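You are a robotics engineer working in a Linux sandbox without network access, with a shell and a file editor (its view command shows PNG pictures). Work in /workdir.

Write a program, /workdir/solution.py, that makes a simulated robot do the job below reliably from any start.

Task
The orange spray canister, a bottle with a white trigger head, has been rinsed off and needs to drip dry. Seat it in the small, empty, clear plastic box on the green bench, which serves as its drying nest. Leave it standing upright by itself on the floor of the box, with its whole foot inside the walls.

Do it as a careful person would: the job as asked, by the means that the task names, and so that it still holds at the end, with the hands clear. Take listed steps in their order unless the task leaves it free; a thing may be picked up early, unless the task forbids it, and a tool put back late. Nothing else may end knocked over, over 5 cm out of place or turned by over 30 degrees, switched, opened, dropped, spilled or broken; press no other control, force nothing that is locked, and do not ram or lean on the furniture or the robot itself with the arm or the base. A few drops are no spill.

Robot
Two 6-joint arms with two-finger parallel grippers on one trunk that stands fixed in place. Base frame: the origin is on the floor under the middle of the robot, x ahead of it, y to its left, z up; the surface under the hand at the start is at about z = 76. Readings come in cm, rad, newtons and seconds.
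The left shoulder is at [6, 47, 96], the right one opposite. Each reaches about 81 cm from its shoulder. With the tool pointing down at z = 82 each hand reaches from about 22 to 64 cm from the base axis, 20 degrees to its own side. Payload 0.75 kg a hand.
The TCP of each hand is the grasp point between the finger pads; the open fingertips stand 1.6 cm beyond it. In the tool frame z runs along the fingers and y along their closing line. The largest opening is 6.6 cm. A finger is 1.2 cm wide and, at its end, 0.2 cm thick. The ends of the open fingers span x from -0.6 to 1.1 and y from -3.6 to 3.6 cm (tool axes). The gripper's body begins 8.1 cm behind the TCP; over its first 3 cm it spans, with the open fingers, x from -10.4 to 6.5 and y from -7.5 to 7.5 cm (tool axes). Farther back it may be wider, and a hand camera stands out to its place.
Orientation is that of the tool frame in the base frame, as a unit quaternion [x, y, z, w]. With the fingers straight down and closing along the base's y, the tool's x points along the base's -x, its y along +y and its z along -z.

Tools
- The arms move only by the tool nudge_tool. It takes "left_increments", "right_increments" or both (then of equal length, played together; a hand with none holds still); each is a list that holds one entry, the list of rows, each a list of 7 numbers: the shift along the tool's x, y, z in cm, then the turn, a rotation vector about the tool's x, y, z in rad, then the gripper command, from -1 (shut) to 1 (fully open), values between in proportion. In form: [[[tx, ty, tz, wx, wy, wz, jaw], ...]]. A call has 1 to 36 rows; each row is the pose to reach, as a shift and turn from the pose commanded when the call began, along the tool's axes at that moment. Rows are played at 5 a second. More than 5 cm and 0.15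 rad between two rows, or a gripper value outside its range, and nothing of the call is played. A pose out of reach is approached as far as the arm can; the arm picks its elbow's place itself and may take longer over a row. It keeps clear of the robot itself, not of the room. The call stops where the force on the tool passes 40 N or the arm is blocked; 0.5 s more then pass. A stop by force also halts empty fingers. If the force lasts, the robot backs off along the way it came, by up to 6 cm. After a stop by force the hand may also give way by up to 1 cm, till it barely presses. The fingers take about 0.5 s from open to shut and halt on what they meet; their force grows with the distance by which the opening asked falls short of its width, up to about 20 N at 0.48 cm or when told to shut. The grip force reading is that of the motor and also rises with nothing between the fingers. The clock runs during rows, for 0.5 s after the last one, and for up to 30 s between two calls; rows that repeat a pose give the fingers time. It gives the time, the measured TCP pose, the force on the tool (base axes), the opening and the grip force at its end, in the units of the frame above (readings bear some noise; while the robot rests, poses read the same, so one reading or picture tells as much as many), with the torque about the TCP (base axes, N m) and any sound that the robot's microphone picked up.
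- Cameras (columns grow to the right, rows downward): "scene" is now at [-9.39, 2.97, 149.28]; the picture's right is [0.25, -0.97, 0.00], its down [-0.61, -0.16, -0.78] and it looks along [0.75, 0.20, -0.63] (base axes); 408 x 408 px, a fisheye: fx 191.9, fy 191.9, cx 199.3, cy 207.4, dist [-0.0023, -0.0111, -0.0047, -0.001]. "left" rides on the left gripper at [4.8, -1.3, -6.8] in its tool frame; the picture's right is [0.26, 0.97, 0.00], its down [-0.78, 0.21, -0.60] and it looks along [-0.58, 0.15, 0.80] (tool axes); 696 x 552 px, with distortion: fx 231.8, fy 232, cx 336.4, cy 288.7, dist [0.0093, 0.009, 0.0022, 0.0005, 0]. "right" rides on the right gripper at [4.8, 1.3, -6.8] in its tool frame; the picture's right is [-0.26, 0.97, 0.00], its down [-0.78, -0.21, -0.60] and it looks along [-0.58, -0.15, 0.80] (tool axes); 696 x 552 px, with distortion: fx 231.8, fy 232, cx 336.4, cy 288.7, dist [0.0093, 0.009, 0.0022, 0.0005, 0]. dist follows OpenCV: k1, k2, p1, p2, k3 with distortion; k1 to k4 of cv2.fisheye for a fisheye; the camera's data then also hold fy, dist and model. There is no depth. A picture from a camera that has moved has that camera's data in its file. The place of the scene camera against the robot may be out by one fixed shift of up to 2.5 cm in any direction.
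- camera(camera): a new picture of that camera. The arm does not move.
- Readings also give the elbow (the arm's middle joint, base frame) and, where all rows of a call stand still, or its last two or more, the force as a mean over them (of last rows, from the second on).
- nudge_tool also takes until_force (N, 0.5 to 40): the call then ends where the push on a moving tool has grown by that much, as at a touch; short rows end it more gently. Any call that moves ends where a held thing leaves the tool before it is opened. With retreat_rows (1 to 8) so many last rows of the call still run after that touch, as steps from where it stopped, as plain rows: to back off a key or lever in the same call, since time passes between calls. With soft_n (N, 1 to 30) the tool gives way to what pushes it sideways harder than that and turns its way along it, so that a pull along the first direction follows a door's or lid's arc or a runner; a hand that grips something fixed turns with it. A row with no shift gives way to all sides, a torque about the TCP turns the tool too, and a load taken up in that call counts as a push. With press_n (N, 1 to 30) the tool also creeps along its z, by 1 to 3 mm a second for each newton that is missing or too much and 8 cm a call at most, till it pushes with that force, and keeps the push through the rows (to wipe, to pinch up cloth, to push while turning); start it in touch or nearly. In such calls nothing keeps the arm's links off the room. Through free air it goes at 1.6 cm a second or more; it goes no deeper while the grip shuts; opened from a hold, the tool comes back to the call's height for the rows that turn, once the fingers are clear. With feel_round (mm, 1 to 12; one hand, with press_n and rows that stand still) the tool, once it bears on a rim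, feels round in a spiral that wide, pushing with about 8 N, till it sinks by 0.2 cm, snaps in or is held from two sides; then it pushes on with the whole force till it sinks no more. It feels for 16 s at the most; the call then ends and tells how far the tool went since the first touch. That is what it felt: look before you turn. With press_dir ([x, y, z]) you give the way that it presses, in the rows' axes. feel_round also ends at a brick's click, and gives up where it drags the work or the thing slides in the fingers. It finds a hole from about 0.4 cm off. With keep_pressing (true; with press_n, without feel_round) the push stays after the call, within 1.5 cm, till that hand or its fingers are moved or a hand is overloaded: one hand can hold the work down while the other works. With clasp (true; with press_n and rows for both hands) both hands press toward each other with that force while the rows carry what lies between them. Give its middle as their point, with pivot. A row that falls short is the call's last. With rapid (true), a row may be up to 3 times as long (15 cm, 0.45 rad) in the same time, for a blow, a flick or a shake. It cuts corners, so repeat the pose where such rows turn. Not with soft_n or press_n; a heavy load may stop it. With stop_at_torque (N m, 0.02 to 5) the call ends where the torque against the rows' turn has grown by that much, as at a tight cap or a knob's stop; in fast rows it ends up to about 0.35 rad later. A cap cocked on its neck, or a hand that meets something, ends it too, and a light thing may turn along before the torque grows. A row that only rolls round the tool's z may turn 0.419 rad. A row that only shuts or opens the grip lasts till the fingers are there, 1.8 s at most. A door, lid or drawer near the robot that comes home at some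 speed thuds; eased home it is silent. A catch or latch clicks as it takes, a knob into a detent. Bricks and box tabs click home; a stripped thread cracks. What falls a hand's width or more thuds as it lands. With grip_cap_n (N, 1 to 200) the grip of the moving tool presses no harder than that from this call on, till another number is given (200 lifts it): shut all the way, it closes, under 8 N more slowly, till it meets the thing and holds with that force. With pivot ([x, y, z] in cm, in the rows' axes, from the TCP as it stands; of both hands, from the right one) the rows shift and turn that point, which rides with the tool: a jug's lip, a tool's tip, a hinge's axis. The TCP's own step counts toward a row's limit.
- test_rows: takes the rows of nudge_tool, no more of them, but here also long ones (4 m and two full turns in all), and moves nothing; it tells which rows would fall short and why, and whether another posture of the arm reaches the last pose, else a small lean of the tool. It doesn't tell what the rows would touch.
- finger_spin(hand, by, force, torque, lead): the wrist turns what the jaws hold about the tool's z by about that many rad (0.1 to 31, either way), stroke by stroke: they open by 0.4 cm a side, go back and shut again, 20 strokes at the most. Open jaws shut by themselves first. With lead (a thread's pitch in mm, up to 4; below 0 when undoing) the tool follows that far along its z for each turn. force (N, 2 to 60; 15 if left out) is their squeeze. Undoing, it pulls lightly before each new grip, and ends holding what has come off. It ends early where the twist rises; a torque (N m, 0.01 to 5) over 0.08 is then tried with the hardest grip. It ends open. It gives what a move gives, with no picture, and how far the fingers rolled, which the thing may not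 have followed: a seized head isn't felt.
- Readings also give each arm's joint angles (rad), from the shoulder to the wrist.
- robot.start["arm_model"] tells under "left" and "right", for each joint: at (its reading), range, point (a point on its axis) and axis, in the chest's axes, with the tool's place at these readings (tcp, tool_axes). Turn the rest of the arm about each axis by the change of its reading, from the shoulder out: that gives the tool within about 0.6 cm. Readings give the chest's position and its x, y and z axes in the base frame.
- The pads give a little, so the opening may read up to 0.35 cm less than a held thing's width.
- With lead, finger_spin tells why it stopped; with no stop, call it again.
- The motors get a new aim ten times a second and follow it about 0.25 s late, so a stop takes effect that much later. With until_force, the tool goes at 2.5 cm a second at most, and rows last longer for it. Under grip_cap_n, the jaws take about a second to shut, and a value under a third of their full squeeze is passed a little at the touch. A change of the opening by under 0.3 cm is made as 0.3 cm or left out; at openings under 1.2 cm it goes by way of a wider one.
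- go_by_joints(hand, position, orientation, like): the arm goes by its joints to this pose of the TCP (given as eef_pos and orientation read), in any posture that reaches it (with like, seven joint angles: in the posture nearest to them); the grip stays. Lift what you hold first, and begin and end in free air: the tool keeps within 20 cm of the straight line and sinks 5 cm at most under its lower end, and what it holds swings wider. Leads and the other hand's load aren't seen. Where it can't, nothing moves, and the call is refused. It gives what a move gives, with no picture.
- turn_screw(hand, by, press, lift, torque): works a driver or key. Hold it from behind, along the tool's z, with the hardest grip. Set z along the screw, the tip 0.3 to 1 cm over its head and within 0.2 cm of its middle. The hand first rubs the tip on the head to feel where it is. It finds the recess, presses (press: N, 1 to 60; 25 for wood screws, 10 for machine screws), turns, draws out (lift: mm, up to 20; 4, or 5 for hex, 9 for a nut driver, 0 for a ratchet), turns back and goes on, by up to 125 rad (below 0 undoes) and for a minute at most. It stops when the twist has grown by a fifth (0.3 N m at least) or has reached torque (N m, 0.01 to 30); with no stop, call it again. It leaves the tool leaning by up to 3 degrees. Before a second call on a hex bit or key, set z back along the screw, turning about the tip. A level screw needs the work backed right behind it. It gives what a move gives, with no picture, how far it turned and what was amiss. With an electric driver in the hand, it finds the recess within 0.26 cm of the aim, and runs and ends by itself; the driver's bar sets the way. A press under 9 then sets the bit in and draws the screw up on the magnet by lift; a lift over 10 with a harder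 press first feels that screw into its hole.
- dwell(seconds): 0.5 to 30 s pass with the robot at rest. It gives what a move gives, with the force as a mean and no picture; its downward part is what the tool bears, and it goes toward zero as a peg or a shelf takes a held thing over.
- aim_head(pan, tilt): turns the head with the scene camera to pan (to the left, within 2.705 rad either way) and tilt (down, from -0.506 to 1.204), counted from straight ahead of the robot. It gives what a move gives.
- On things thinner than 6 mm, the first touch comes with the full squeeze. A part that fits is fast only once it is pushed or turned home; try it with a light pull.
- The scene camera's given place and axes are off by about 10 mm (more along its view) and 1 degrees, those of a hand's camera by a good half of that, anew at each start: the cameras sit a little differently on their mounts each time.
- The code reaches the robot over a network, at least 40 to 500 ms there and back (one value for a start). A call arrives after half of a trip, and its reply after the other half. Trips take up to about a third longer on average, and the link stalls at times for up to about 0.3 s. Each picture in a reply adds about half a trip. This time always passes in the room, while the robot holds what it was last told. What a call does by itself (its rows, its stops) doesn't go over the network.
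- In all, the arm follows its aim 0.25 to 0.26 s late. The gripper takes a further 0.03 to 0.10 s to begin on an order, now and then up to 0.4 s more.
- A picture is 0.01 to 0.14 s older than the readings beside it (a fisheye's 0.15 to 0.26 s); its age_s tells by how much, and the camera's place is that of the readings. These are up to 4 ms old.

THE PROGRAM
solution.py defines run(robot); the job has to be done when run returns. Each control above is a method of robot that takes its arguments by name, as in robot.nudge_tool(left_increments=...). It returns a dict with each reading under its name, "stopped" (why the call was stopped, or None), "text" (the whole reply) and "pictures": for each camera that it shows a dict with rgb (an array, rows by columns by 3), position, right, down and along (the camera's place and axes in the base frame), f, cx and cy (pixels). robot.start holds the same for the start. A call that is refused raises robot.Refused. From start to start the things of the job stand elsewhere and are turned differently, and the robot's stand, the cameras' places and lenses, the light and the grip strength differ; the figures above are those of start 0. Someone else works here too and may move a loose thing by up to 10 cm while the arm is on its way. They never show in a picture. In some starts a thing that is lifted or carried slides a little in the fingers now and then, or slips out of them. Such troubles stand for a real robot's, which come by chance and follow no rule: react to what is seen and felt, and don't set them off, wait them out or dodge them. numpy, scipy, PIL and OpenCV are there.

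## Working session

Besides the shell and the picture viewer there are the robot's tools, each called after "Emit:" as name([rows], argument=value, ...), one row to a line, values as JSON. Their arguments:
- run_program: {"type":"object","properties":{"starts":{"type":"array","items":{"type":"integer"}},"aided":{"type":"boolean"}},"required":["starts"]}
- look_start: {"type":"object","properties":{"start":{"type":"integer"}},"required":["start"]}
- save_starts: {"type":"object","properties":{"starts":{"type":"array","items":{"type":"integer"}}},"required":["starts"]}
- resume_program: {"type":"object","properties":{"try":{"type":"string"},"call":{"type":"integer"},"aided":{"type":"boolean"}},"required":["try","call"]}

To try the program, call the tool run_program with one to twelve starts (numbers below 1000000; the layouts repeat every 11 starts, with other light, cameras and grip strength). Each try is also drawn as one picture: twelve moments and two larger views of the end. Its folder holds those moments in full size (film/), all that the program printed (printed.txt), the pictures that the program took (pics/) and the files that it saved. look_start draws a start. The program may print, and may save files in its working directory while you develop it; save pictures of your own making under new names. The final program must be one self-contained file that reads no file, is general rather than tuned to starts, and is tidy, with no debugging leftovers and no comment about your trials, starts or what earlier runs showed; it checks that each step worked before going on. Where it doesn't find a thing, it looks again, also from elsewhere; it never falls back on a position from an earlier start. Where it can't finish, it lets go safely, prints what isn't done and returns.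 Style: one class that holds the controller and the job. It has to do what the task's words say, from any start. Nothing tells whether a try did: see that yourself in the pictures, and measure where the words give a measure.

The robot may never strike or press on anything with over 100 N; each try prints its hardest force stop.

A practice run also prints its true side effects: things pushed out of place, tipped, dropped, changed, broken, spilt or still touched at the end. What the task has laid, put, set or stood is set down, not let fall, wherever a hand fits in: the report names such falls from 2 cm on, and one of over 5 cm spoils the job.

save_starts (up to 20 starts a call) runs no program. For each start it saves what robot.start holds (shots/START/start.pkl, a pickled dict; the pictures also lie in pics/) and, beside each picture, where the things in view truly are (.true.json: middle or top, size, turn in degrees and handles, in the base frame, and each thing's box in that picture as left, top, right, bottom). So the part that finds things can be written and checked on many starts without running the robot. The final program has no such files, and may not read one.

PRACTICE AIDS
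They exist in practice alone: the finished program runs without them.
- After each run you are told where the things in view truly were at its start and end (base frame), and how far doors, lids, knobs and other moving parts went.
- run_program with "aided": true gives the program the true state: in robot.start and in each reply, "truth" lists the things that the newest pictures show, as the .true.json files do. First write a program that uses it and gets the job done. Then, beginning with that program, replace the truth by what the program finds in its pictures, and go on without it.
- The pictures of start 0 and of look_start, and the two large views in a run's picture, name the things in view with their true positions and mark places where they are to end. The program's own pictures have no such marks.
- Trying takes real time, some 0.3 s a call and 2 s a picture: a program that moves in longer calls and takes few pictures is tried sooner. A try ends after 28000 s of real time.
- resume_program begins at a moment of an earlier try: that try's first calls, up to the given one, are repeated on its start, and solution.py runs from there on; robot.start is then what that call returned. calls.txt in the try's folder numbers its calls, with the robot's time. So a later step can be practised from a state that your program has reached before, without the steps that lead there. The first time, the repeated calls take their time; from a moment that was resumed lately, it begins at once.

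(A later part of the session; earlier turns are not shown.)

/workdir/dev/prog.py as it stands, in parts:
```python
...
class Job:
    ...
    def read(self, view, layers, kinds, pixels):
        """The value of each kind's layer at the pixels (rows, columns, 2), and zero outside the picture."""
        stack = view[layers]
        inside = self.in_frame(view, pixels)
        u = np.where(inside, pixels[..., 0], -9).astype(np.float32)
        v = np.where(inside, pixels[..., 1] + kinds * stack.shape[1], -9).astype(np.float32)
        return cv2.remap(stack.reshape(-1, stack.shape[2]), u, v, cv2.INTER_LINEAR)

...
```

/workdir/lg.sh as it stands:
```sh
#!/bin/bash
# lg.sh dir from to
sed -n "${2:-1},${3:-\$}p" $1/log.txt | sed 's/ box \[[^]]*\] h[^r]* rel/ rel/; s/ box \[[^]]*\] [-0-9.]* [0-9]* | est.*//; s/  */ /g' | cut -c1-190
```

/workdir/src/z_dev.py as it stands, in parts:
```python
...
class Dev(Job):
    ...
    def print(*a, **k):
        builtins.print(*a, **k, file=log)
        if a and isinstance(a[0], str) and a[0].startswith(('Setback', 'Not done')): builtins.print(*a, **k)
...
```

Emit:
run_program(starts=[0,1,2,3,4,5], aided=true)

```text
start 0: the program ran to its end; ended at 241 s after 157 calls; force stops 0; side effects: sample box tipped; sample box was pushed out of place; picture: runs/020_start0/film.png
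truly, at the start (base frame, cm): glue remover spray middle [32.4, 23.9, 87.2], turned 116.0 degrees; sample box top [33.0, -5.0, 76.4], turned -90.0 degrees; glue remover spray trigger middle [33.7, 21.2, 94.0], turned to -0.0 degrees (shut 0.0, open 20.0); clear lidded box middle [33.0, -5.0, 79.0], turned -90.0 degrees; plastic cover middle [49.9, 24.4, 77.6], turned -94.0 degrees; plastic cover middle [51.3, 24.2, 77.6], turned -94.0 degrees; plastic cover middle [52.8, 24.1, 77.6], turned -94.0 degrees; plastic cover middle [54.3, 24.3, 77.6], turned -94.0 degrees; plastic cover middle [55.8, 24.1, 77.6], turned -94.0 degrees; plastic cover middle [49.8, 8.0, 77.6], turned -90.0 degrees; plastic cover middle [57.2, 23.8, 77.6], turned -94.0 degrees; grooved jig number 7 middle [56.5, 24.0, 76.8], turned -94.0 degrees; plastic cover middle [51.3, 8.1, 77.6], turned -90.0 degrees; chipped cover middle [58.8, 24.5, 77.6], turned -94.0 degrees; plastic cover middle [52.8, 8.1, 77.6], turned -90.0 degrees; plastic cover middle [54.3, 8.1, 77.6], turned -90.0 degrees
truly, at the end (base frame, cm): glue remover spray middle [44.8, 23.2, 78.4], turned 169.0 degrees; plastic cover middle [55.8, 7.8, 77.6], turned -90.0 degrees; plastic cover middle [57.2, 7.9, 77.6], turned -90.0 degrees; plastic cover middle [54.3, 8.1, 77.6], turned -90.0 degrees; plastic cover middle [58.7, 7.9, 77.6], turned -90.0 degrees; plastic cover middle [52.8, 8.1, 77.6], turned -90.0 degrees; plastic cover middle [60.2, 8.1, 77.6], turned -90.0 degrees; plastic cover middle [51.3, 8.1, 77.6], turned -90.0 degrees; grooved jig number 6 middle [56.5, 8.0, 76.8], turned -90.0 degrees; plastic cover middle [61.7, 7.9, 77.6], turned -90.0 degrees; plastic cover middle [49.8, 8.0, 77.6], turned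 -90.0 degrees; plastic cover middle [63.2, 8.2, 77.6], turned -90.0 degrees; glue remover spray trigger middle [49.1, 29.3, 78.3], turned to -0.0 degrees (shut 0.0, open 20.0); clear key middle [61.0, -12.2, 78.6], slid to -0.0 (shut 0.0, open 0.2); plastic cover middle [49.9, 24.4, 77.6], turned -94.0 degrees; strip counter middle [63.0, -10.0, 77.3], turned -90.0 degrees
truly, parts that move: glue remover spray trigger turns from 0 (shut) to 20 (open) degrees: -0 at the start, -0 to -0 on the way, -0 at the end; roller wheel turns from 0 (shut) to 360 (open) degrees: 0.4 at the start, 0.4 to 0.4 on the way, 0.4 at the end; clear key slides from 0 (shut) to 2 (open) mm: -0 at the start, -0 to -0 on the way, -0 at the end; plus-one key slides from 0 (shut) to 2 (open) mm: -0 at the start, -0 to -0 on the way, -0 at the end; press ram slides from 0 (shut) to 28 (open) mm: 0 at the start, 0 to 0 on the way, 0 at the end; press lever turns from 0 (shut) to 80 (open) degrees: -0 at the start, -0 to -0 on the way, -0 at the end
Setback DROP 7 3 height 2.6
Setback: dropped
Setback DROP 8 5 height 8.2
Setback: dropped
Setback: the left hand was stopped: stopped in row 10 (left hand): the held thing left the tool; the commanded pose is now the measured one
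Setback: no hand can take the bottle
Setback: no hand can take the bottle
Setback: no hand can take the bottle
Setback: no hand can take the bottle
Setback: no hand can take the bottle
Setback: no hand can take the bottle
Setback: no hand can take the bottle
Not done: the bottle isn't seated in the box.

start 1: the program ran to its end; ended at 234 s after 119 calls; force stops 0; side effects: spray was dropped, not set down; picture: runs/020_start1/film.png
truly, at the start (base frame, cm): glue remover spray middle [40.4, 6.4, 87.2], turned 144.0 degrees; sample box top [38.0, -10.0, 76.4], turned -90.0 degrees; glue remover spray trigger middle [42.9, 4.6, 94.0], turned to -0.0 degrees (shut 0.0, open 20.0); clear lidded box middle [38.0, -10.0, 79.0], turned -90.0 degrees; hand roller middle [56.0, -18.7, 77.2], turned -90.0 degrees; plastic cover middle [54.9, 19.4, 77.6], turned -94.0 degrees; roller wheel middle [56.0, -25.0, 77.5], turned to 0.4 degrees (shut 0.0, open 360.0); plastic cover middle [56.3, 19.2, 77.6], turned -94.0 degrees; plastic cover middle [57.8, 19.1, 77.6], turned -94.0 degrees; plastic cover middle [54.8, 3.0, 77.6], turned -90.0 degrees; plastic cover middle [59.3, 19.3, 77.6], turned -94.0 degrees; plastic cover middle [56.3, 3.1, 77.6], turned -90.0 degrees; plastic cover middle [57.8, 3.1, 77.6], turned -90.0 degrees; plastic cover middle [60.8, 19.1, 77.6], turned -94.0 degrees; plastic cover middle [59.3, 3.1, 77.6], turned -90.0 degrees; plastic cover middle [62.2, 18.8, 77.6], turned -94.0 degrees
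truly, at the end (base frame, cm): glue remover spray middle [43.5, 13.9, 78.2], turned -178.0 degrees; sample box top [38.1, -10.0, 76.4], turned -89.0 degrees; clear lidded box middle [38.1, -10.0, 79.0], turned -89.0 degrees; glue remover spray trigger middle [46.2, 20.8, 77.6], turned to -0.0 degrees (shut 0.0, open 20.0); plastic cover middle [54.8, 3.0, 77.6], turned -90.0 degrees; plastic cover middle [56.3, 3.1, 77.6], turned -90.0 degrees; hand roller middle [56.0, -18.7, 77.2], turned -90.0 degrees; plastic cover middle [57.8, 3.1, 77.6], turned -90.0 degrees; plastic cover middle [54.9, 19.4, 77.6], turned -94.0 degrees; roller wheel middle [56.0, -25.0, 77.5], turned to 0.4 degrees (shut 0.0, open 360.0); plastic cover middle [56.3, 19.2, 77.6], turned -94.0 degrees; plastic cover middle [59.3, 3.1, 77.6], turned -90.0 degrees; plastic cover middle [57.8, 19.1, 77.6], turned -94.0 degrees; plastic cover middle [60.8, 2.8, 77.6], turned -90.0 degrees; plus-one key middle [66.0, -13.3, 78.6], slid to -0.0 (shut 0.0, open 0.2); plastic cover middle [59.3, 19.3, 77.6], turned -94.0 degrees
truly, parts that move: glue remover spray trigger turns from 0 (shut) to 20 (open) degrees: -0 at the start, -0 to -0 on the way, -0 at the end; roller wheel turns from 0 (shut) to 360 (open) degrees: 0.4 at the start, 0.4 to 0.4 on the way, 0.4 at the end; plus-one key slides from 0 (shut) to 2 (open) mm: -0 at the start, -0 to -0 on the way, -0 at the end; clear key slides from 0 (shut) to 2 (open) mm: -0 at the start, -0 to -0 on the way, -0 at the end; press lever turns from 0 (shut) to 80 (open) degrees: -0 at the start, -0 to -0 on the way, -0 at the end; press ram slides from 0 (shut) to 28 (open) mm: 0 at the start, 0 to 0 on the way, 0 at the end
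Setback DROP 4 3 height 3.1
Setback: dropped
Setback DROP 6 4 height 7.7
Setback: dropped
Setback: no hand can take the bottle
Setback: no hand can take the bottle
Setback: no hand can take the bottle
Setback: no hand can take the bottle
Setback: no hand can take the bottle
Setback: no hand can take the bottle
Setback: no hand can take the bottle
Setback: no hand can take the bottle
Not done: the bottle isn't seated in the box.

start 2: the program ran to its end; ended at 314 s after 219 calls; force stops 0; side effects: none; picture: runs/020_start2/film.png
truly, at the start (base frame, cm): glue remover spray middle [26.0, 20.9, 87.2], turned -142.0 degrees; sample box top [33.0, 0.0, 76.4], turned -90.0 degrees; clear lidded box middle [33.0, 0.0, 79.0], turned -90.0 degrees; plastic cover middle [49.9, 29.4, 77.6], turned -94.0 degrees; plastic cover middle [51.3, 29.2, 77.6], turned -94.0 degrees; plastic cover middle [52.8, 29.1, 77.6], turned -94.0 degrees; plastic cover middle [54.3, 29.3, 77.6], turned -94.0 degrees; plastic cover middle [55.8, 29.1, 77.6], turned -94.0 degrees; plastic cover middle [57.2, 28.8, 77.6], turned -94.0 degrees; grooved jig number 5 middle [56.5, 45.0, 76.8], turned -87.0 degrees; chipped cover middle [58.8, 29.4, 77.6], turned -94.0 degrees; grooved jig number 7 middle [56.5, 29.0, 76.8], turned -94.0 degrees; hand roller middle [51.0, -8.8, 77.2], turned -90.0 degrees; second running amber tape middle [69.3, 55.0, 96.3], its own corners [[47.5, 56.5, 76.0], [47.5, 53.5, 76.0], [73.0, 53.5, 104.8], [73.0, 56.5, 104.8]], 54% lying open; roller wheel middle [51.0, -15.0, 77.5], turned to 0.4 degrees (shut 0.0, open 360.0); plastic cover middle [49.8, 13.0, 77.6], turned -90.0 degrees
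truly, at the end (base frame, cm): glue remover spray middle [32.7, 0.9, 87.6], turned -91.0 degrees; sample box top [33.0, 0.0, 76.4], turned -90.0 degrees; glue remover spray trigger middle [32.8, 3.9, 94.4], turned to -0.0 degrees (shut 0.0, open 20.0); roller wheel middle [51.0, -15.0, 77.5], turned to 0.4 degrees (shut 0.0, open 360.0); hand roller middle [51.0, -8.8, 77.2], turned -90.0 degrees; clear lidded box middle [33.0, 0.0, 79.0], turned -90.0 degrees; press ram middle [62.0, -33.0, 87.5], slid to 0.0 (shut 0.0, open 2.8); clear key middle [61.0, -7.2, 78.6], slid to -0.0 (shut 0.0, open 0.2); press lever middle [60.9, -37.0, 107.8], turned to -0.0 degrees (shut 0.0, open 80.0); plus-one key middle [61.0, -3.3, 78.6], slid to -0.0 (shut 0.0, open 0.2); strip counter middle [63.0, -5.0, 77.3], turned -90.0 degrees; plastic cover middle [49.8, 13.0, 77.6], turned -90.0 degrees; plastic cover middle [51.3, 13.1, 77.6], turned -90.0 degrees; plastic cover middle [52.8, 13.0, 77.6], turned -90.0 degrees; plastic cover middle [54.3, 13.0, 77.6], turned -90.0 degrees; plastic cover middle [55.8, 12.8, 77.6], turned -90.0 degrees
truly, parts that move: roller wheel turns from 0 (shut) to 360 (open) degrees: 0.4 at the start, 0.4 to 0.4 on the way, 0.4 at the end; clear key slides from 0 (shut) to 2 (open) mm: -0 at the start, -0 to -0 on the way, -0 at the end; press ram slides from 0 (shut) to 28 (open) mm: 0 at the start, 0 to 0 on the way, 0 at the end; plus-one key slides from 0 (shut) to 2 (open) mm: -0 at the start, -0 to -0 on the way, -0 at the end; press lever turns from 0 (shut) to 80 (open) degrees: -0 at the start, -0 to -0 on the way, -0 at the end; glue remover spray trigger turns from 0 (shut) to 20 (open) degrees: -0 at the start, -0 to -0 on the way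, -0 at the end
Setback: the bottle isn't where it was
Setback DROP 2 4 height 2.1
Setback: dropped
Setback DROP 2 3 height 2.3
Setback: dropped
Setback DROP 4 4 height 2.0
Setback: dropped
Setback DROP 1 3 height 2.2
Setback: dropped

start 3: the program ran to its end; ended at 237 s after 188 calls; force stops 0; side effects: sample box was pushed out of place; picture: runs/020_start3/film.png
truly, at the start (base frame, cm): glue remover spray middle [34.9, 16.9, 87.2], turned -116.0 degrees; sample box top [43.0, -15.0, 76.4], turned -90.0 degrees; glue remover spray trigger middle [36.2, 19.6, 94.0], turned to -0.0 degrees (shut 0.0, open 20.0); clear lidded box middle [43.0, -15.0, 79.0], turned -90.0 degrees; plastic cover middle [59.8, -2.0, 77.6], turned -90.0 degrees; plastic cover middle [61.3, -1.9, 77.6], turned -90.0 degrees; plastic cover middle [62.8, -2.0, 77.6], turned -90.0 degrees; hand roller middle [61.0, -23.8, 77.2], turned -90.0 degrees; plastic cover middle [64.3, -2.0, 77.6], turned -90.0 degrees; plastic cover middle [59.9, 14.4, 77.6], turned -94.0 degrees; plastic cover middle [65.8, -2.2, 77.6], turned -90.0 degrees; plastic cover middle [61.3, 14.2, 77.6], turned -94.0 degrees; roller wheel middle [61.0, -30.0, 77.5], turned to 0.4 degrees (shut 0.0, open 360.0); grooved jig number 6 middle [66.5, -2.0, 76.8], turned -90.0 degrees; plastic cover middle [67.2, -2.1, 77.6], turned -90.0 degrees; plastic cover middle [62.8, 14.1, 77.6], turned -94.0 degrees
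truly, at the end (base frame, cm): glue remover spray middle [46.4, 0.9, 78.2], turned -23.0 degrees; sample box top [47.0, -19.8, 76.4], turned -115.0 degrees; glue remover spray trigger middle [46.2, 8.3, 77.6], turned to -0.0 degrees (shut 0.0, open 20.0); plastic cover middle [59.8, -2.0, 77.6], turned -90.0 degrees; plastic cover middle [61.3, -1.9, 77.6], turned -90.0 degrees; plastic cover middle [62.8, -2.0, 77.6], turned -90.0 degrees; plastic cover middle [64.3, -2.0, 77.6], turned -90.0 degrees; plastic cover middle [59.9, 14.4, 77.6], turned -94.0 degrees; plastic cover middle [65.8, -2.2, 77.6], turned -90.0 degrees; plastic cover middle [61.3, 14.2, 77.6], turned -94.0 degrees; plastic cover middle [62.8, 14.1, 77.6], turned -94.0 degrees; grooved jig number 6 middle [66.5, -2.0, 76.8], turned -90.0 degrees; plastic cover middle [67.2, -2.1, 77.6], turned -90.0 degrees; plastic cover middle [64.3, 14.3, 77.6], turned -94.0 degrees; plastic cover middle [68.7, -2.1, 77.6], turned -90.0 degrees; plastic cover middle [65.8, 14.1, 77.6], turned -94.0 degrees
truly, parts that move: glue remover spray trigger turns from 0 (shut) to 20 (open) degrees: -0 at the start, -0 to -0 on the way, -0 at the end; roller wheel turns from 0 (shut) to 360 (open) degrees: 0.4 at the start, 0.4 to 0.4 on the way, 0.4 at the end; plus-one key slides from 0 (shut) to 2 (open) mm: -0 at the start, -0 to -0 on the way, -0 at the end; clear key slides from 0 (shut) to 2 (open) mm: -0 at the start, -0 to -0 on the way, -0 at the end
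Setback DROP 3 5 height 2.9
Setback: dropped
Setback DROP 4 4 height 7.6
Setback: dropped
Setback: the bottle has slid in the fingers
Setback DROP 4 4 height 3.7
Setback: dropped
Setback DROP 3 3 height 8.2
Setback: dropped
Setback: no hand can take the bottle
Setback: no hand can take the bottle
Setback: no hand can take the bottle
Setback: no hand can take the bottle
Setback: no hand can take the bottle
Not done: the bottle isn't seated in the box.

start 4: the program ran to its end; ended at 275 s after 184 calls; force stops 0; side effects: none; picture: runs/020_start4/film.png
truly, at the start (base frame, cm): glue remover spray middle [39.2, 25.2, 87.2], turned 140.0 degrees; sample box top [33.0, 0.0, 76.4], turned -90.0 degrees; glue remover spray trigger middle [41.5, 23.2, 94.0], turned to -0.0 degrees (shut 0.0, open 20.0); plastic cover middle [49.9, 29.4, 77.6], turned -94.0 degrees; plastic cover middle [51.3, 29.2, 77.6], turned -94.0 degrees; plastic cover middle [52.8, 29.1, 77.6], turned -94.0 degrees; plastic cover middle [54.3, 29.3, 77.6], turned -94.0 degrees; plastic cover middle [55.8, 29.1, 77.6], turned -94.0 degrees; clear lidded box middle [33.0, 0.0, 79.0], turned -90.0 degrees; plastic cover middle [57.2, 28.8, 77.6], turned -94.0 degrees; grooved jig number 7 middle [56.5, 29.0, 76.8], turned -94.0 degrees; chipped cover middle [58.8, 29.5, 77.6], turned -94.0 degrees; grooved jig number 5 middle [56.5, 45.0, 76.8], turned -87.0 degrees; plastic cover middle [49.8, 13.0, 77.6], turned -90.0 degrees; plastic cover middle [51.3, 13.1, 77.6], turned -90.0 degrees; plastic cover middle [52.8, 13.1, 77.6], turned -90.0 degrees
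truly, at the end (base frame, cm): glue remover spray middle [33.0, -1.1, 87.6], turned 102.0 degrees; sample box top [33.1, -0.1, 76.4], turned -90.0 degrees; glue remover spray trigger middle [33.6, -4.1, 94.4], turned to -0.0 degrees (shut 0.0, open 20.0); roller wheel middle [51.0, -15.0, 77.5], turned to 0.4 degrees (shut 0.0, open 360.0); hand roller middle [51.0, -8.7, 77.2], turned -90.0 degrees; clear lidded box middle [33.1, -0.1, 79.0], turned -90.0 degrees; press ram middle [62.0, -33.0, 87.5], slid to 0.0 (shut 0.0, open 2.8); clear key middle [61.0, -7.2, 78.6], slid to -0.0 (shut 0.0, open 0.2); plus-one key middle [61.0, -3.3, 78.6], slid to -0.0 (shut 0.0, open 0.2); press lever middle [60.9, -37.0, 107.8], turned to -0.0 degrees (shut 0.0, open 80.0); strip counter middle [63.0, -5.0, 77.3], turned -90.0 degrees; plastic cover middle [49.8, 13.0, 77.6], turned -90.0 degrees; plastic cover middle [51.3, 13.1, 77.6], turned -90.0 degrees; plastic cover middle [52.8, 13.1, 77.6], turned -90.0 degrees; plastic cover middle [54.3, 13.1, 77.6], turned -90.0 degrees; right-hand length of amber tape middle [71.8, 10.0, 116.1], its own corners [[71.8, 11.5, 106.6], [71.8, 8.5, 106.6], [71.8, 8.5, 125.6], [71.8, 11.5, 125.6]], 3% lying open
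truly, parts that move: glue remover spray trigger turns from 0 (shut) to 20 (open) degrees: -0 at the start, -0 to -0 on the way, -0 at the end; roller wheel turns from 0 (shut) to 360 (open) degrees: 0.4 at the start, 0.4 to 0.4 on the way, 0.4 at the end; press ram slides from 0 (shut) to 28 (open) mm: 0 at the start, 0 to 0 on the way, 0 at the end; clear key slides from 0 (shut) to 2 (open) mm: -0 at the start, -0 to -0 on the way, -0 at the end; plus-one key slides from 0 (shut) to 2 (open) mm: -0 at the start, -0 to -0 on the way, -0 at the end; press lever turns from 0 (shut) to 80 (open) degrees: -0 at the start, -0 to -0 on the way, -0 at the end; dial turns from 0 (shut) to 355 (open) degrees: 0 at the start, 0 to 0 on the way, 0 at the end
Setback DROP 1 4 height 7.6
Setback: dropped
Setback DROP 1 5 height 2.2
Setback: dropped
Setback DROP 3 5 height 3.5
Setback: dropped
Setback DROP 0 4 height 3.8
Setback: dropped

start 5: the program ran to its end; ended at 249 s after 118 calls; force stops 0; side effects: sample box tipped; sample box was pushed out of place; spray is still touched; picture: runs/020_start5/film.png
truly, at the start (base frame, cm): glue remover spray middle [26.8, 17.1, 87.2], turned 95.0 degrees; sample box top [33.0, 0.0, 76.4], turned -90.0 degrees; glue remover spray trigger middle [27.0, 14.0, 94.0], turned to -0.0 degrees (shut 0.0, open 20.0); plastic cover middle [49.9, 29.4, 77.6], turned -94.0 degrees; plastic cover middle [51.3, 29.2, 77.6], turned -94.0 degrees; plastic cover middle [52.8, 29.1, 77.6], turned -94.0 degrees; plastic cover middle [54.3, 29.3, 77.6], turned -94.0 degrees; plastic cover middle [55.8, 29.1, 77.6], turned -94.0 degrees; clear lidded box middle [33.0, 0.0, 79.0], turned -90.0 degrees; plastic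 cover middle [57.2, 28.8, 77.6], turned -94.0 degrees; grooved jig number 7 middle [56.5, 29.0, 76.8], turned -94.0 degrees; chipped cover middle [58.8, 29.5, 77.6], turned -94.0 degrees; grooved jig number 5 middle [56.5, 45.0, 76.8], turned -87.0 degrees; plastic cover middle [49.8, 13.0, 77.6], turned -90.0 degrees; plastic cover middle [51.3, 13.1, 77.6], turned -90.0 degrees; plastic cover middle [52.8, 13.1, 77.6], turned -90.0 degrees
truly, at the end (base frame, cm): glue remover spray middle [23.1, -2.7, 81.2], turned 150.0 degrees; sample box top [38.3, 3.0, 79.6], turned -62.0 degrees; glue remover spray trigger middle [22.9, -10.1, 81.3], turned to -0.0 degrees (shut 0.0, open 20.0); clear lidded box middle [36.0, 1.7, 80.1], turned -62.0 degrees; plastic cover middle [49.9, 29.4, 77.6], turned -94.0 degrees; roller wheel middle [51.0, -15.0, 77.5], turned to 0.4 degrees (shut 0.0, open 360.0); plastic cover middle [51.3, 29.2, 77.6], turned -94.0 degrees; hand roller middle [51.0, -8.7, 77.2], turned -90.0 degrees; plastic cover middle [52.8, 29.1, 77.6], turned -94.0 degrees; press lever middle [60.9, -37.0, 107.8], turned to -0.0 degrees (shut 0.0, open 80.0); plastic cover middle [54.3, 29.3, 77.6], turned -94.0 degrees; plastic cover middle [55.8, 29.1, 77.6], turned -94.0 degrees; plastic cover middle [57.2, 28.8, 77.6], turned -94.0 degrees; grooved jig number 7 middle [56.5, 29.0, 76.8], turned -94.0 degrees; chipped cover middle [58.8, 29.5, 77.6], turned -94.0 degrees; press ram middle [62.0, -33.0, 87.5], slid to 0.0 (shut 0.0, open 2.8)
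truly, parts that move: glue remover spray trigger turns from 0 (shut) to 20 (open) degrees: -0 at the start, -0 to -0 on the way, -0 at the end; roller wheel turns from 0 (shut) to 360 (open) degrees: 0.4 at the start, 0.4 to 0.4 on the way, 0.4 at the end; press ram slides from 0 (shut) to 28 (open) mm: 0 at the start, 0 to 0 on the way, 0 at the end; clear key slides from 0 (shut) to 2 (open) mm: -0 at the start, -0 to -0 on the way, -0 at the end; plus-one key slides from 0 (shut) to 2 (open) mm: -0 at the start, -0 to -0 on the way, -0 at the end; press lever turns from 0 (shut) to 80 (open) degrees: -0 at the start, -0 to -0 on the way, -0 at the end; dial turns from 0 (shut) to 355 (open) degrees: 0 at the start, 0 to 0 on the way, 0 at the end; second tape reel turns from 0 (shut) to 360 (open) degrees: 0 at the start, 0 to 0 on the way, 0 at the end
Setback DROP 4 4 height 7.4
Setback: dropped
Setback: the left hand was stopped: stopped in row 1 (left hand): the held thing left the tool; the commanded pose is now the measured one
Setback DROP 5 5 height 7.7
Setback: dropped
Setback: no hand can take the bottle
Setback: no hand can take the bottle
Setback: no hand can take the bottle
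Setback: no hand can take the bottle
Setback: no hand can take the bottle
Setback: no hand can take the bottle
Setback: no hand can take the bottle
Not done: the bottle isn't seated in the box.
```

```bash
cd /workdir; n=$(grep -n "isn't where" runs/020_start2/log.txt | head -1 | cut -d: -f1); ./lg.sh runs/020_start2 1 $((n+4)) | grep -v "^ #"; for r in 0 5; do echo == $r; n=$(grep -n "DROP" runs/020_start$r/log.txt | tail -1 | cut -d: -f1);  m=$(grep -n "no hand" runs/020_start$r/log.txt | head -1 | cut -d: -f1); ./lg.sh runs/020_start$r $((n-3)) $m; done
```

```text
CYCLE 0
L0 #6 8.4s bot/r:0.65(30) bot/s:0.75(89) box/r:0.65(93) box/s:0.71(77)
 bottle [25.61 21.17 75.86] h-142 l1.8 rel [20.56 7.43 -0.22] h128 l1.9 
 TRUE [26.0, 20.9, 87.2] yaw -142.0 tilt 0 foot 76.0
PLAN left cost 1.16 grasp [-0.19 0. 14.77] [ 0.94 0. -0.34] x [-0.34 0. -0.94] goal [32.89 0.55 76.4 ] h-90 l0.0 0.2s
L1 #15 2.1s bot/l:0.76(157) bot/r:0.64(117) bot/s:0.75(96) box/l:0.88(122) box/r:0.82(105) box/s:0.72(78)
 bottle [25.77 20.73 75.94] h38 l0.4 rel [20.48 7.59 -0.18] h-51 l0.6 
 TRUE [26.0, 20.9, 87.2] yaw -142.0 tilt 0 foot 76.0
Setback: the bottle isn't where it was
L2 #18 1.9s bot/l:0.76(156) bot/r:0.65(118) bot/s:0.75(96) box/l:0.88(121) box/r:0.83(106) box/s:0.72(78)
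 bottle [25.78 20.75 75.94] h38 l0.4 rel [20.49 7.6 -0.18] h-51 l0.6 
 TRUE [26.0, 20.9, 87.2] yaw -142.0 tilt 0 foot 76.0
PLAN left cost 1.24 grasp [ 0.19 -0. 14.77] [-0.94 0. -0.34] x [ 0.34 -0. -0.94] goal [33.33 0.24 76.4 ] h90 l0.0 0.2s
== 0
L15 #89 1.5s bot/l:0.68(171) bot/r:0.79(149) bot/s:0.57(85) box/r:0.83(111) box/s:0.70(75)
 bottle [32.44 13.89 84.21] h-85 l0.7 rel [19.15 -0.07 8.25] h-176 l0.6 tcp [-0.1 -0.12 14.64] z [ 0.98 0.01 -0.19]
 TRUE [33.2, 13.6, 95.6] yaw 94.0 tilt 1 foot 84.3
Setback DROP 8 5 height 8.2
 #90 l 15 t=119.7 [ 31.31 -5.52 100.07] F[-8. 13. 1.] w=0.0 g=14.1 
Setback: dropped
 #91 l 1 t=120.5 [31.26 -5.49 99.9 ] F[ 3. -3. 5.] w=0.0 g=14.1 
 #92 l 7 t=122.8 [31.26 -5.45 99.71] F[ 1. -0. 4.] w=6.59 g=0.0 
 #93 l 11 t=125.7 [ 30.86 3.21 106.13] F[ -1. 0. -10.] w=6.59 g=0.0 
L16 #96 22.5s bot/s:0.67(76)
 bottle [44.47 11.81 77.2 ] h-2 l93.8 rel [ 16.79 -12.09 1.32] h-94 l93.7 
 TRUE [43.5, 23.4, 78.3] yaw 176.0 tilt 95 foot 74.5
 #97 r 10 t=151.6 [ 36.6 -25.74 106.25] F[-1. 0. -9.] w=6.59 g=0.0 
 #98 r J t=153.0 [ 39.81 -14.1 106.03] F[-15. -10. -6.] w=6.59 g=0.0 
L17 #101 5.2s bot/r:0.77(120) bot/s:0.67(76) box/r:0.48(52)
 bottle [44.72 11.9 79.59] h-7 l95.0 rel [-12.36 8.46 3.64] h-16 l94.9 
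 TRUE [43.5, 23.4, 78.3] yaw 176.0 tilt 95 foot 74.5
PLAN left cost 3.27 grasp [-0. -0.19 14.77] [ 0. 0.94 -0.34] x [-0. -0.34 -0.94] goal [58.26 24.52 76. ] h-45 l0.0 2.6s
 #102 r J t=163.1 [55.98 -0.01 94.67] F[-25. -15. -1.] w=6.59 g=0.0 
 #103 l J t=164.7 [ 50.67 14.66 105.26] F[-12. 9. 1.] w=6.59 g=0.1 
 #104 l J t=166.3 [53.16 29.41 96.59] F[-16. 5. -3.] w=6.59 g=0.0 
 #105 l J t=167.9 [44.5 30.91 93.91] F[-16. 2. -3.] w=6.59 g=0.0 
 #106 l 2 t=169.2 [44.55 30.9 94.02] F[-9. 0. -0.] w=4.79 g=0.0 
L18 #109 6.0s bot/l:0.88(198) bot/r:0.85(107) bot/s:0.67(77) box/r:0.67(72)
 bottle [43.11 11.28 78.92] h-9 l95.9 rel [-34.94 -15.79 2.83] h-17 l96.0 
 TRUE [43.5, 23.4, 78.3] yaw 176.0 tilt 95 foot 74.5
 #110 l 6 t=177.7 [43.04 31.07 86.97] F[3. 1. 7.] w=4.79 g=0.2 
L19 #113 2.1s bot/l:0.81(171) bot/r:0.86(107) bot/s:0.67(78) box/r:0.67(72)
 bottle [43.02 11.34 79.01] h-8 l95.9 rel [-34.96 -15.99 2.9 ] h-16 l96.0 
 TRUE [43.5, 23.4, 78.3] yaw 176.0 tilt 95 foot 74.5
 #114 l 5 t=182.2 [42.39 28.45 80.98] F[-14. 4. 4.] w=4.79 g=0.0 
 #115 l 1 t=183.0 [43.05 28.21 81.33] F[-14. 6. 3.] w=4.79 g=0.0 
L20 #118 1.3s bot/l:0.73(176) bot/r:0.81(99) bot/s:0.65(70) box/r:0.66(71)
 bottle [42.52 11.23 78.96] h-8 l95.9 rel [-35.01 -15.66 2.83] h-17 l95.9 tcp [ 0.78 -3.85 16.2 ] z [-0.04 0.93 -0.36]
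 TRUE [43.5, 23.4, 78.3] yaw 176.0 tilt 95 foot 74.5
 #119 l 3 t=186.2 [43.39 26.3 78.3 ] F[ 6. -1. 6.] w=4.79 g=0.2 
 #120 l 1 t=187.1 [42.7 26.3 77.71] F[5. 0. 6.] w=4.79 g=0.2 
L21 #123 1.3s bot/l:0.78(198) bot/r:0.83(108) bot/s:0.60(54) box/r:0.68(73)
 bottle [42.8 11.15 78.82] h-4 l95.0 rel [-34.75 -15.82 2.71] h-14 l95.1 tcp [-0.17 -0.13 14.79] z [ 0.1 0.93 -0.34]
 TRUE [43.9, 23.2, 78.2] yaw 175.0 tilt 95 foot 74.5
 #124 l 2 t=190.2 [42.03 26.3 77.43] F[-15. 4. 5.] w=4.79 g=0.1 
 #125 l 1 t=191.0 [42.78 26.16 77.8 ] F[-15. 3. 4.] w=4.79 g=0.0 
L22 #128 1.0s bot/l:0.76(198) bot/r:0.84(108) bot/s:0.67(61) box/r:0.66(71)
 bottle [42.81 11.25 78.81] h-5 l94.9 rel [-34.69 -15.76 2.7 ] h-13 l94.9 tcp [-0.09 -0.28 14.52] z [-0.01 0.94 -0.34]
 TRUE [43.9, 23.2, 78.2] yaw 175.0 tilt 95 foot 74.5
 #129 l 7 t=195.0 [42.88 26.22 77.82] F[-14. 4. 4.] w=3.23 g=20.0 
 #130 l 14 t=198.2 [45.1 25.03 82.49] F[ 4. -2. 1.] w=0.0 g=14.2 stopped in row 10 (left hand): the held thing left the tool; the commanded pose is now the measured one 
Setback: the left hand was stopped: stopped in row 10 (left hand): the held thing left the tool; the commanded pose is now the measured one
 #131 l 1 t=199.0 [45.09 25.03 82.48] F[ 3. -2. 1.] w=0.0 g=13.5 
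 #132 l 7 t=201.8 [45.11 25.05 82.47] F[ 4. -3. 0.] w=4.89 g=0.0 
 #133 l 11 t=204.7 [45.05 25.86 97.1 ] F[ -2. 1. -10.] w=4.89 g=0.0 
L23 #136 2.3s bot/l:0.78(139) bot/r:0.82(115) bot/s:0.71(81) box/r:0.66(71)
 bottle [43.04 11.45 78.54] h-16 l92.7 rel [-35.32 -15.54 2.47] h-25 l92.7 
 TRUE [44.8, 23.2, 78.4] yaw 169.0 tilt 92 foot 75.2
Setback: no hand can take the bottle
== 5
L11 #64 0.9s bot/l:0.71(178) bot/r:0.83(150) bot/s:0.52(82) box/r:0.80(107) box/s:0.68(73)
 bottle [29.23 12.25 83.77] h-71 l0.4 rel [12.71 3.83 7.65] h-160 l0.9 tcp [-0.05 0.03 14.9 ] z [ 0.89 -0.41 -0.19]
 TRUE [30.0, 11.1, 95.0] yaw 108.0 tilt 1 foot 83.6
Setback DROP 5 5 height 7.7
 #65 l 12 t=119.1 [ 34.46 -0.32 101.64] F[-13. 10. 1.] w=0.0 g=26.0 
Setback: dropped
 #66 l 1 t=120.0 [ 34.45 -0.33 101.24] F[-8. 8. 2.] w=0.0 g=26.1 
 #67 l 7 t=122.4 [ 34.5 -0.43 101.01] F[-5. 4. 3.] w=6.6 g=0.1 
 #68 l 12 t=125.5 [ 38.57 7.42 107.58] F[-1. 0. -8.] w=6.6 g=0.1 
L12 #71 27.5s bot/r:0.82(151) bot/s:0.73(85) box/r:0.51(24) box/s:0.39(36)
 bottle [23.56 9.07 79.95] h-51 l78.8 rel [-26.22 47.73 3.93] h-143 l79.0 
 TRUE [23.0, -2.7, 81.2] yaw 149.0 tilt 76 foot 74.1
Setback: no hand can take the bottle
```

```bash
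cd /workdir/dev; cat see.py; python3 see.py ../runs/020_start0 22 23
```

```text
from off import *
import sys
def load(f):
    d=pickle.load(open(f,'rb')); J=Job.__new__(Job); J.__dict__.update(pickle.loads(d['state'])); J.robot=Fake({'pictures':d['pictures']}); return J,d
if __name__=='__main__':
    items=[]
    for k in sys.argv[2:]:
        J,d=load(f'{sys.argv[1]}/look_{int(k):02d}.pkl'); print(J.look())
        for n in CAMERAS:
            v=J.view(n); eye=invert(compose(v['pose'],J.error[n]))
            items.append((f'{k} {n}',draw(J,v,{t:compose(eye,p) for t,p in J.where.items()})))
    mont(items,size=(500,397))
{'bottle': {'left', 'scene', 'right'}, 'box': {'right'}}
{'bottle': {'left', 'scene', 'right'}, 'box': {'right'}}
```

View /workdir/pics/m.png

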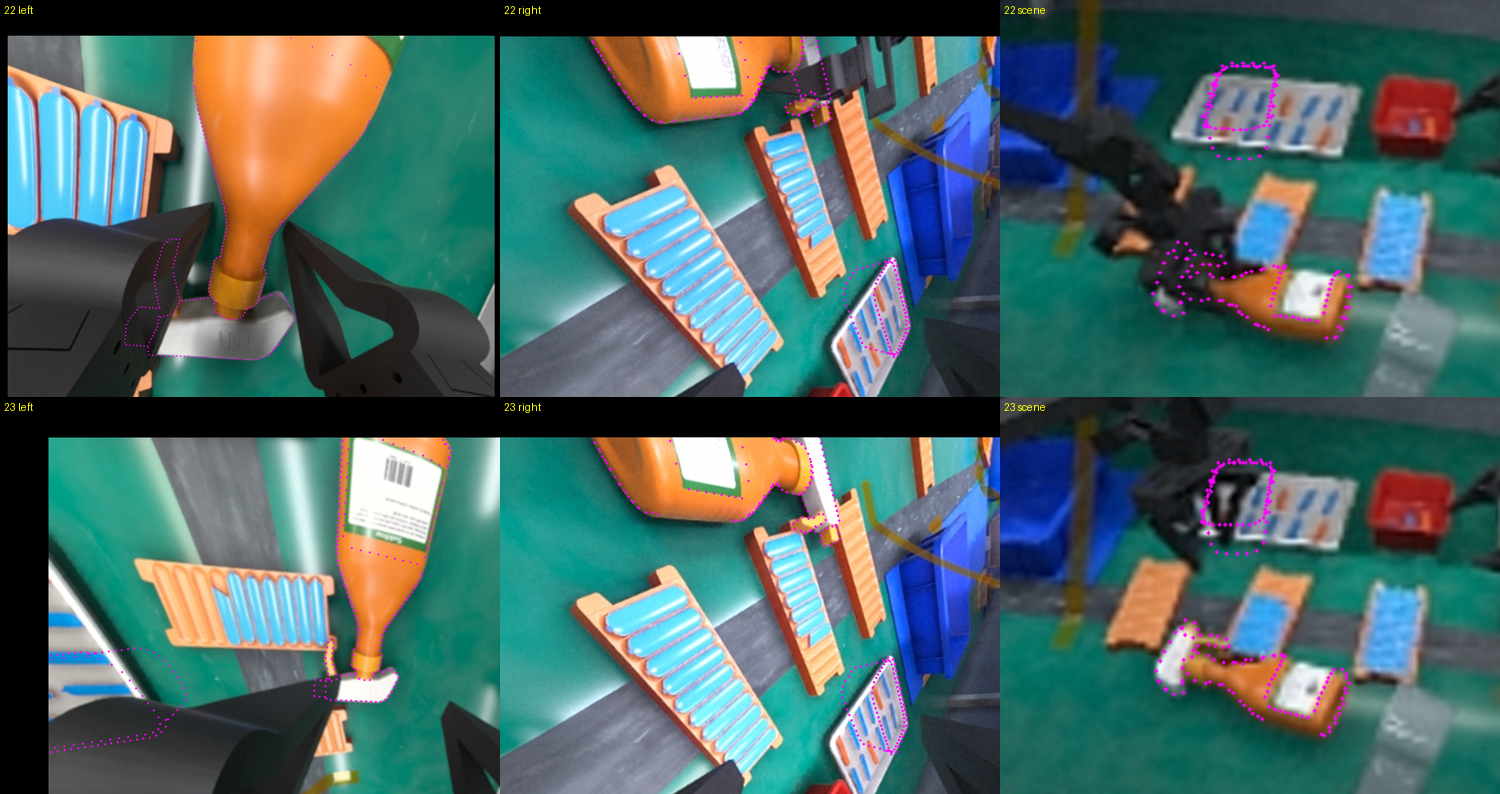

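```bash
cd /workdir; python3 - <<'E'
import glob,re
rows=[]
for f in sorted(glob.glob('runs/01[2-9]_*/log.txt')+glob.glob('runs/020_*/log.txt')):
    L=open(f).read().split('\n'); fresh=True
    for l in L:
        if l.startswith('CYCLE'): fresh=True
        if re.match(r'L\d+ #',l) and fresh:
            fresh=False
            b=re.findall(r'box/(\w):([\d.]+)\((\d+)\)',l); rows.append((round(sum(float(x[1])-.3 for x in b),2),len(b),f.split('/')[1],b))
rows.sort(); print(len(rows))
for r in rows[:16]: print(r)
E
```

```text
68
(0.66, 2, '013_start59', [('r', '0.58', '87'), ('s', '0.68', '73')])
(0.73, 2, '018_start75', [('r', '0.70', '97'), ('s', '0.63', '67')])
(0.74, 2, '013_start63', [('r', '0.64', '96'), ('s', '0.70', '77')])
(0.74, 2, '019_start75', [('r', '0.65', '94'), ('s', '0.69', '74')])
(0.75, 2, '014_start75', [('r', '0.66', '95'), ('s', '0.69', '74')])
(0.76, 2, '012_start36', [('r', '0.65', '85'), ('s', '0.71', '74')])
(0.76, 2, '020_start2', [('r', '0.65', '93'), ('s', '0.71', '77')])
(0.77, 2, '018_start75', [('r', '0.67', '97'), ('s', '0.70', '76')])
(0.78, 2, '012_start41', [('r', '0.63', '92'), ('s', '0.75', '82')])
(0.78, 2, '014_start73', [('r', '0.83', '124'), ('s', '0.55', '60')])
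(0.79, 2, '018_start75', [('r', '0.72', '100'), ('s', '0.67', '73')])
(0.82, 2, '013_start41', [('r', '0.63', '92'), ('s', '0.79', '86')])
(0.82, 2, '020_start4', [('r', '0.64', '93'), ('s', '0.78', '84')])
(0.83, 2, '018_start75', [('r', '0.79', '110'), ('s', '0.64', '70')])
(0.88, 2, '012_start35', [('r', '0.72', '108'), ('s', '0.76', '84')])
(0.88, 2, '014_start72', [('r', '0.79', '118'), ('s', '0.69', '75')])
```

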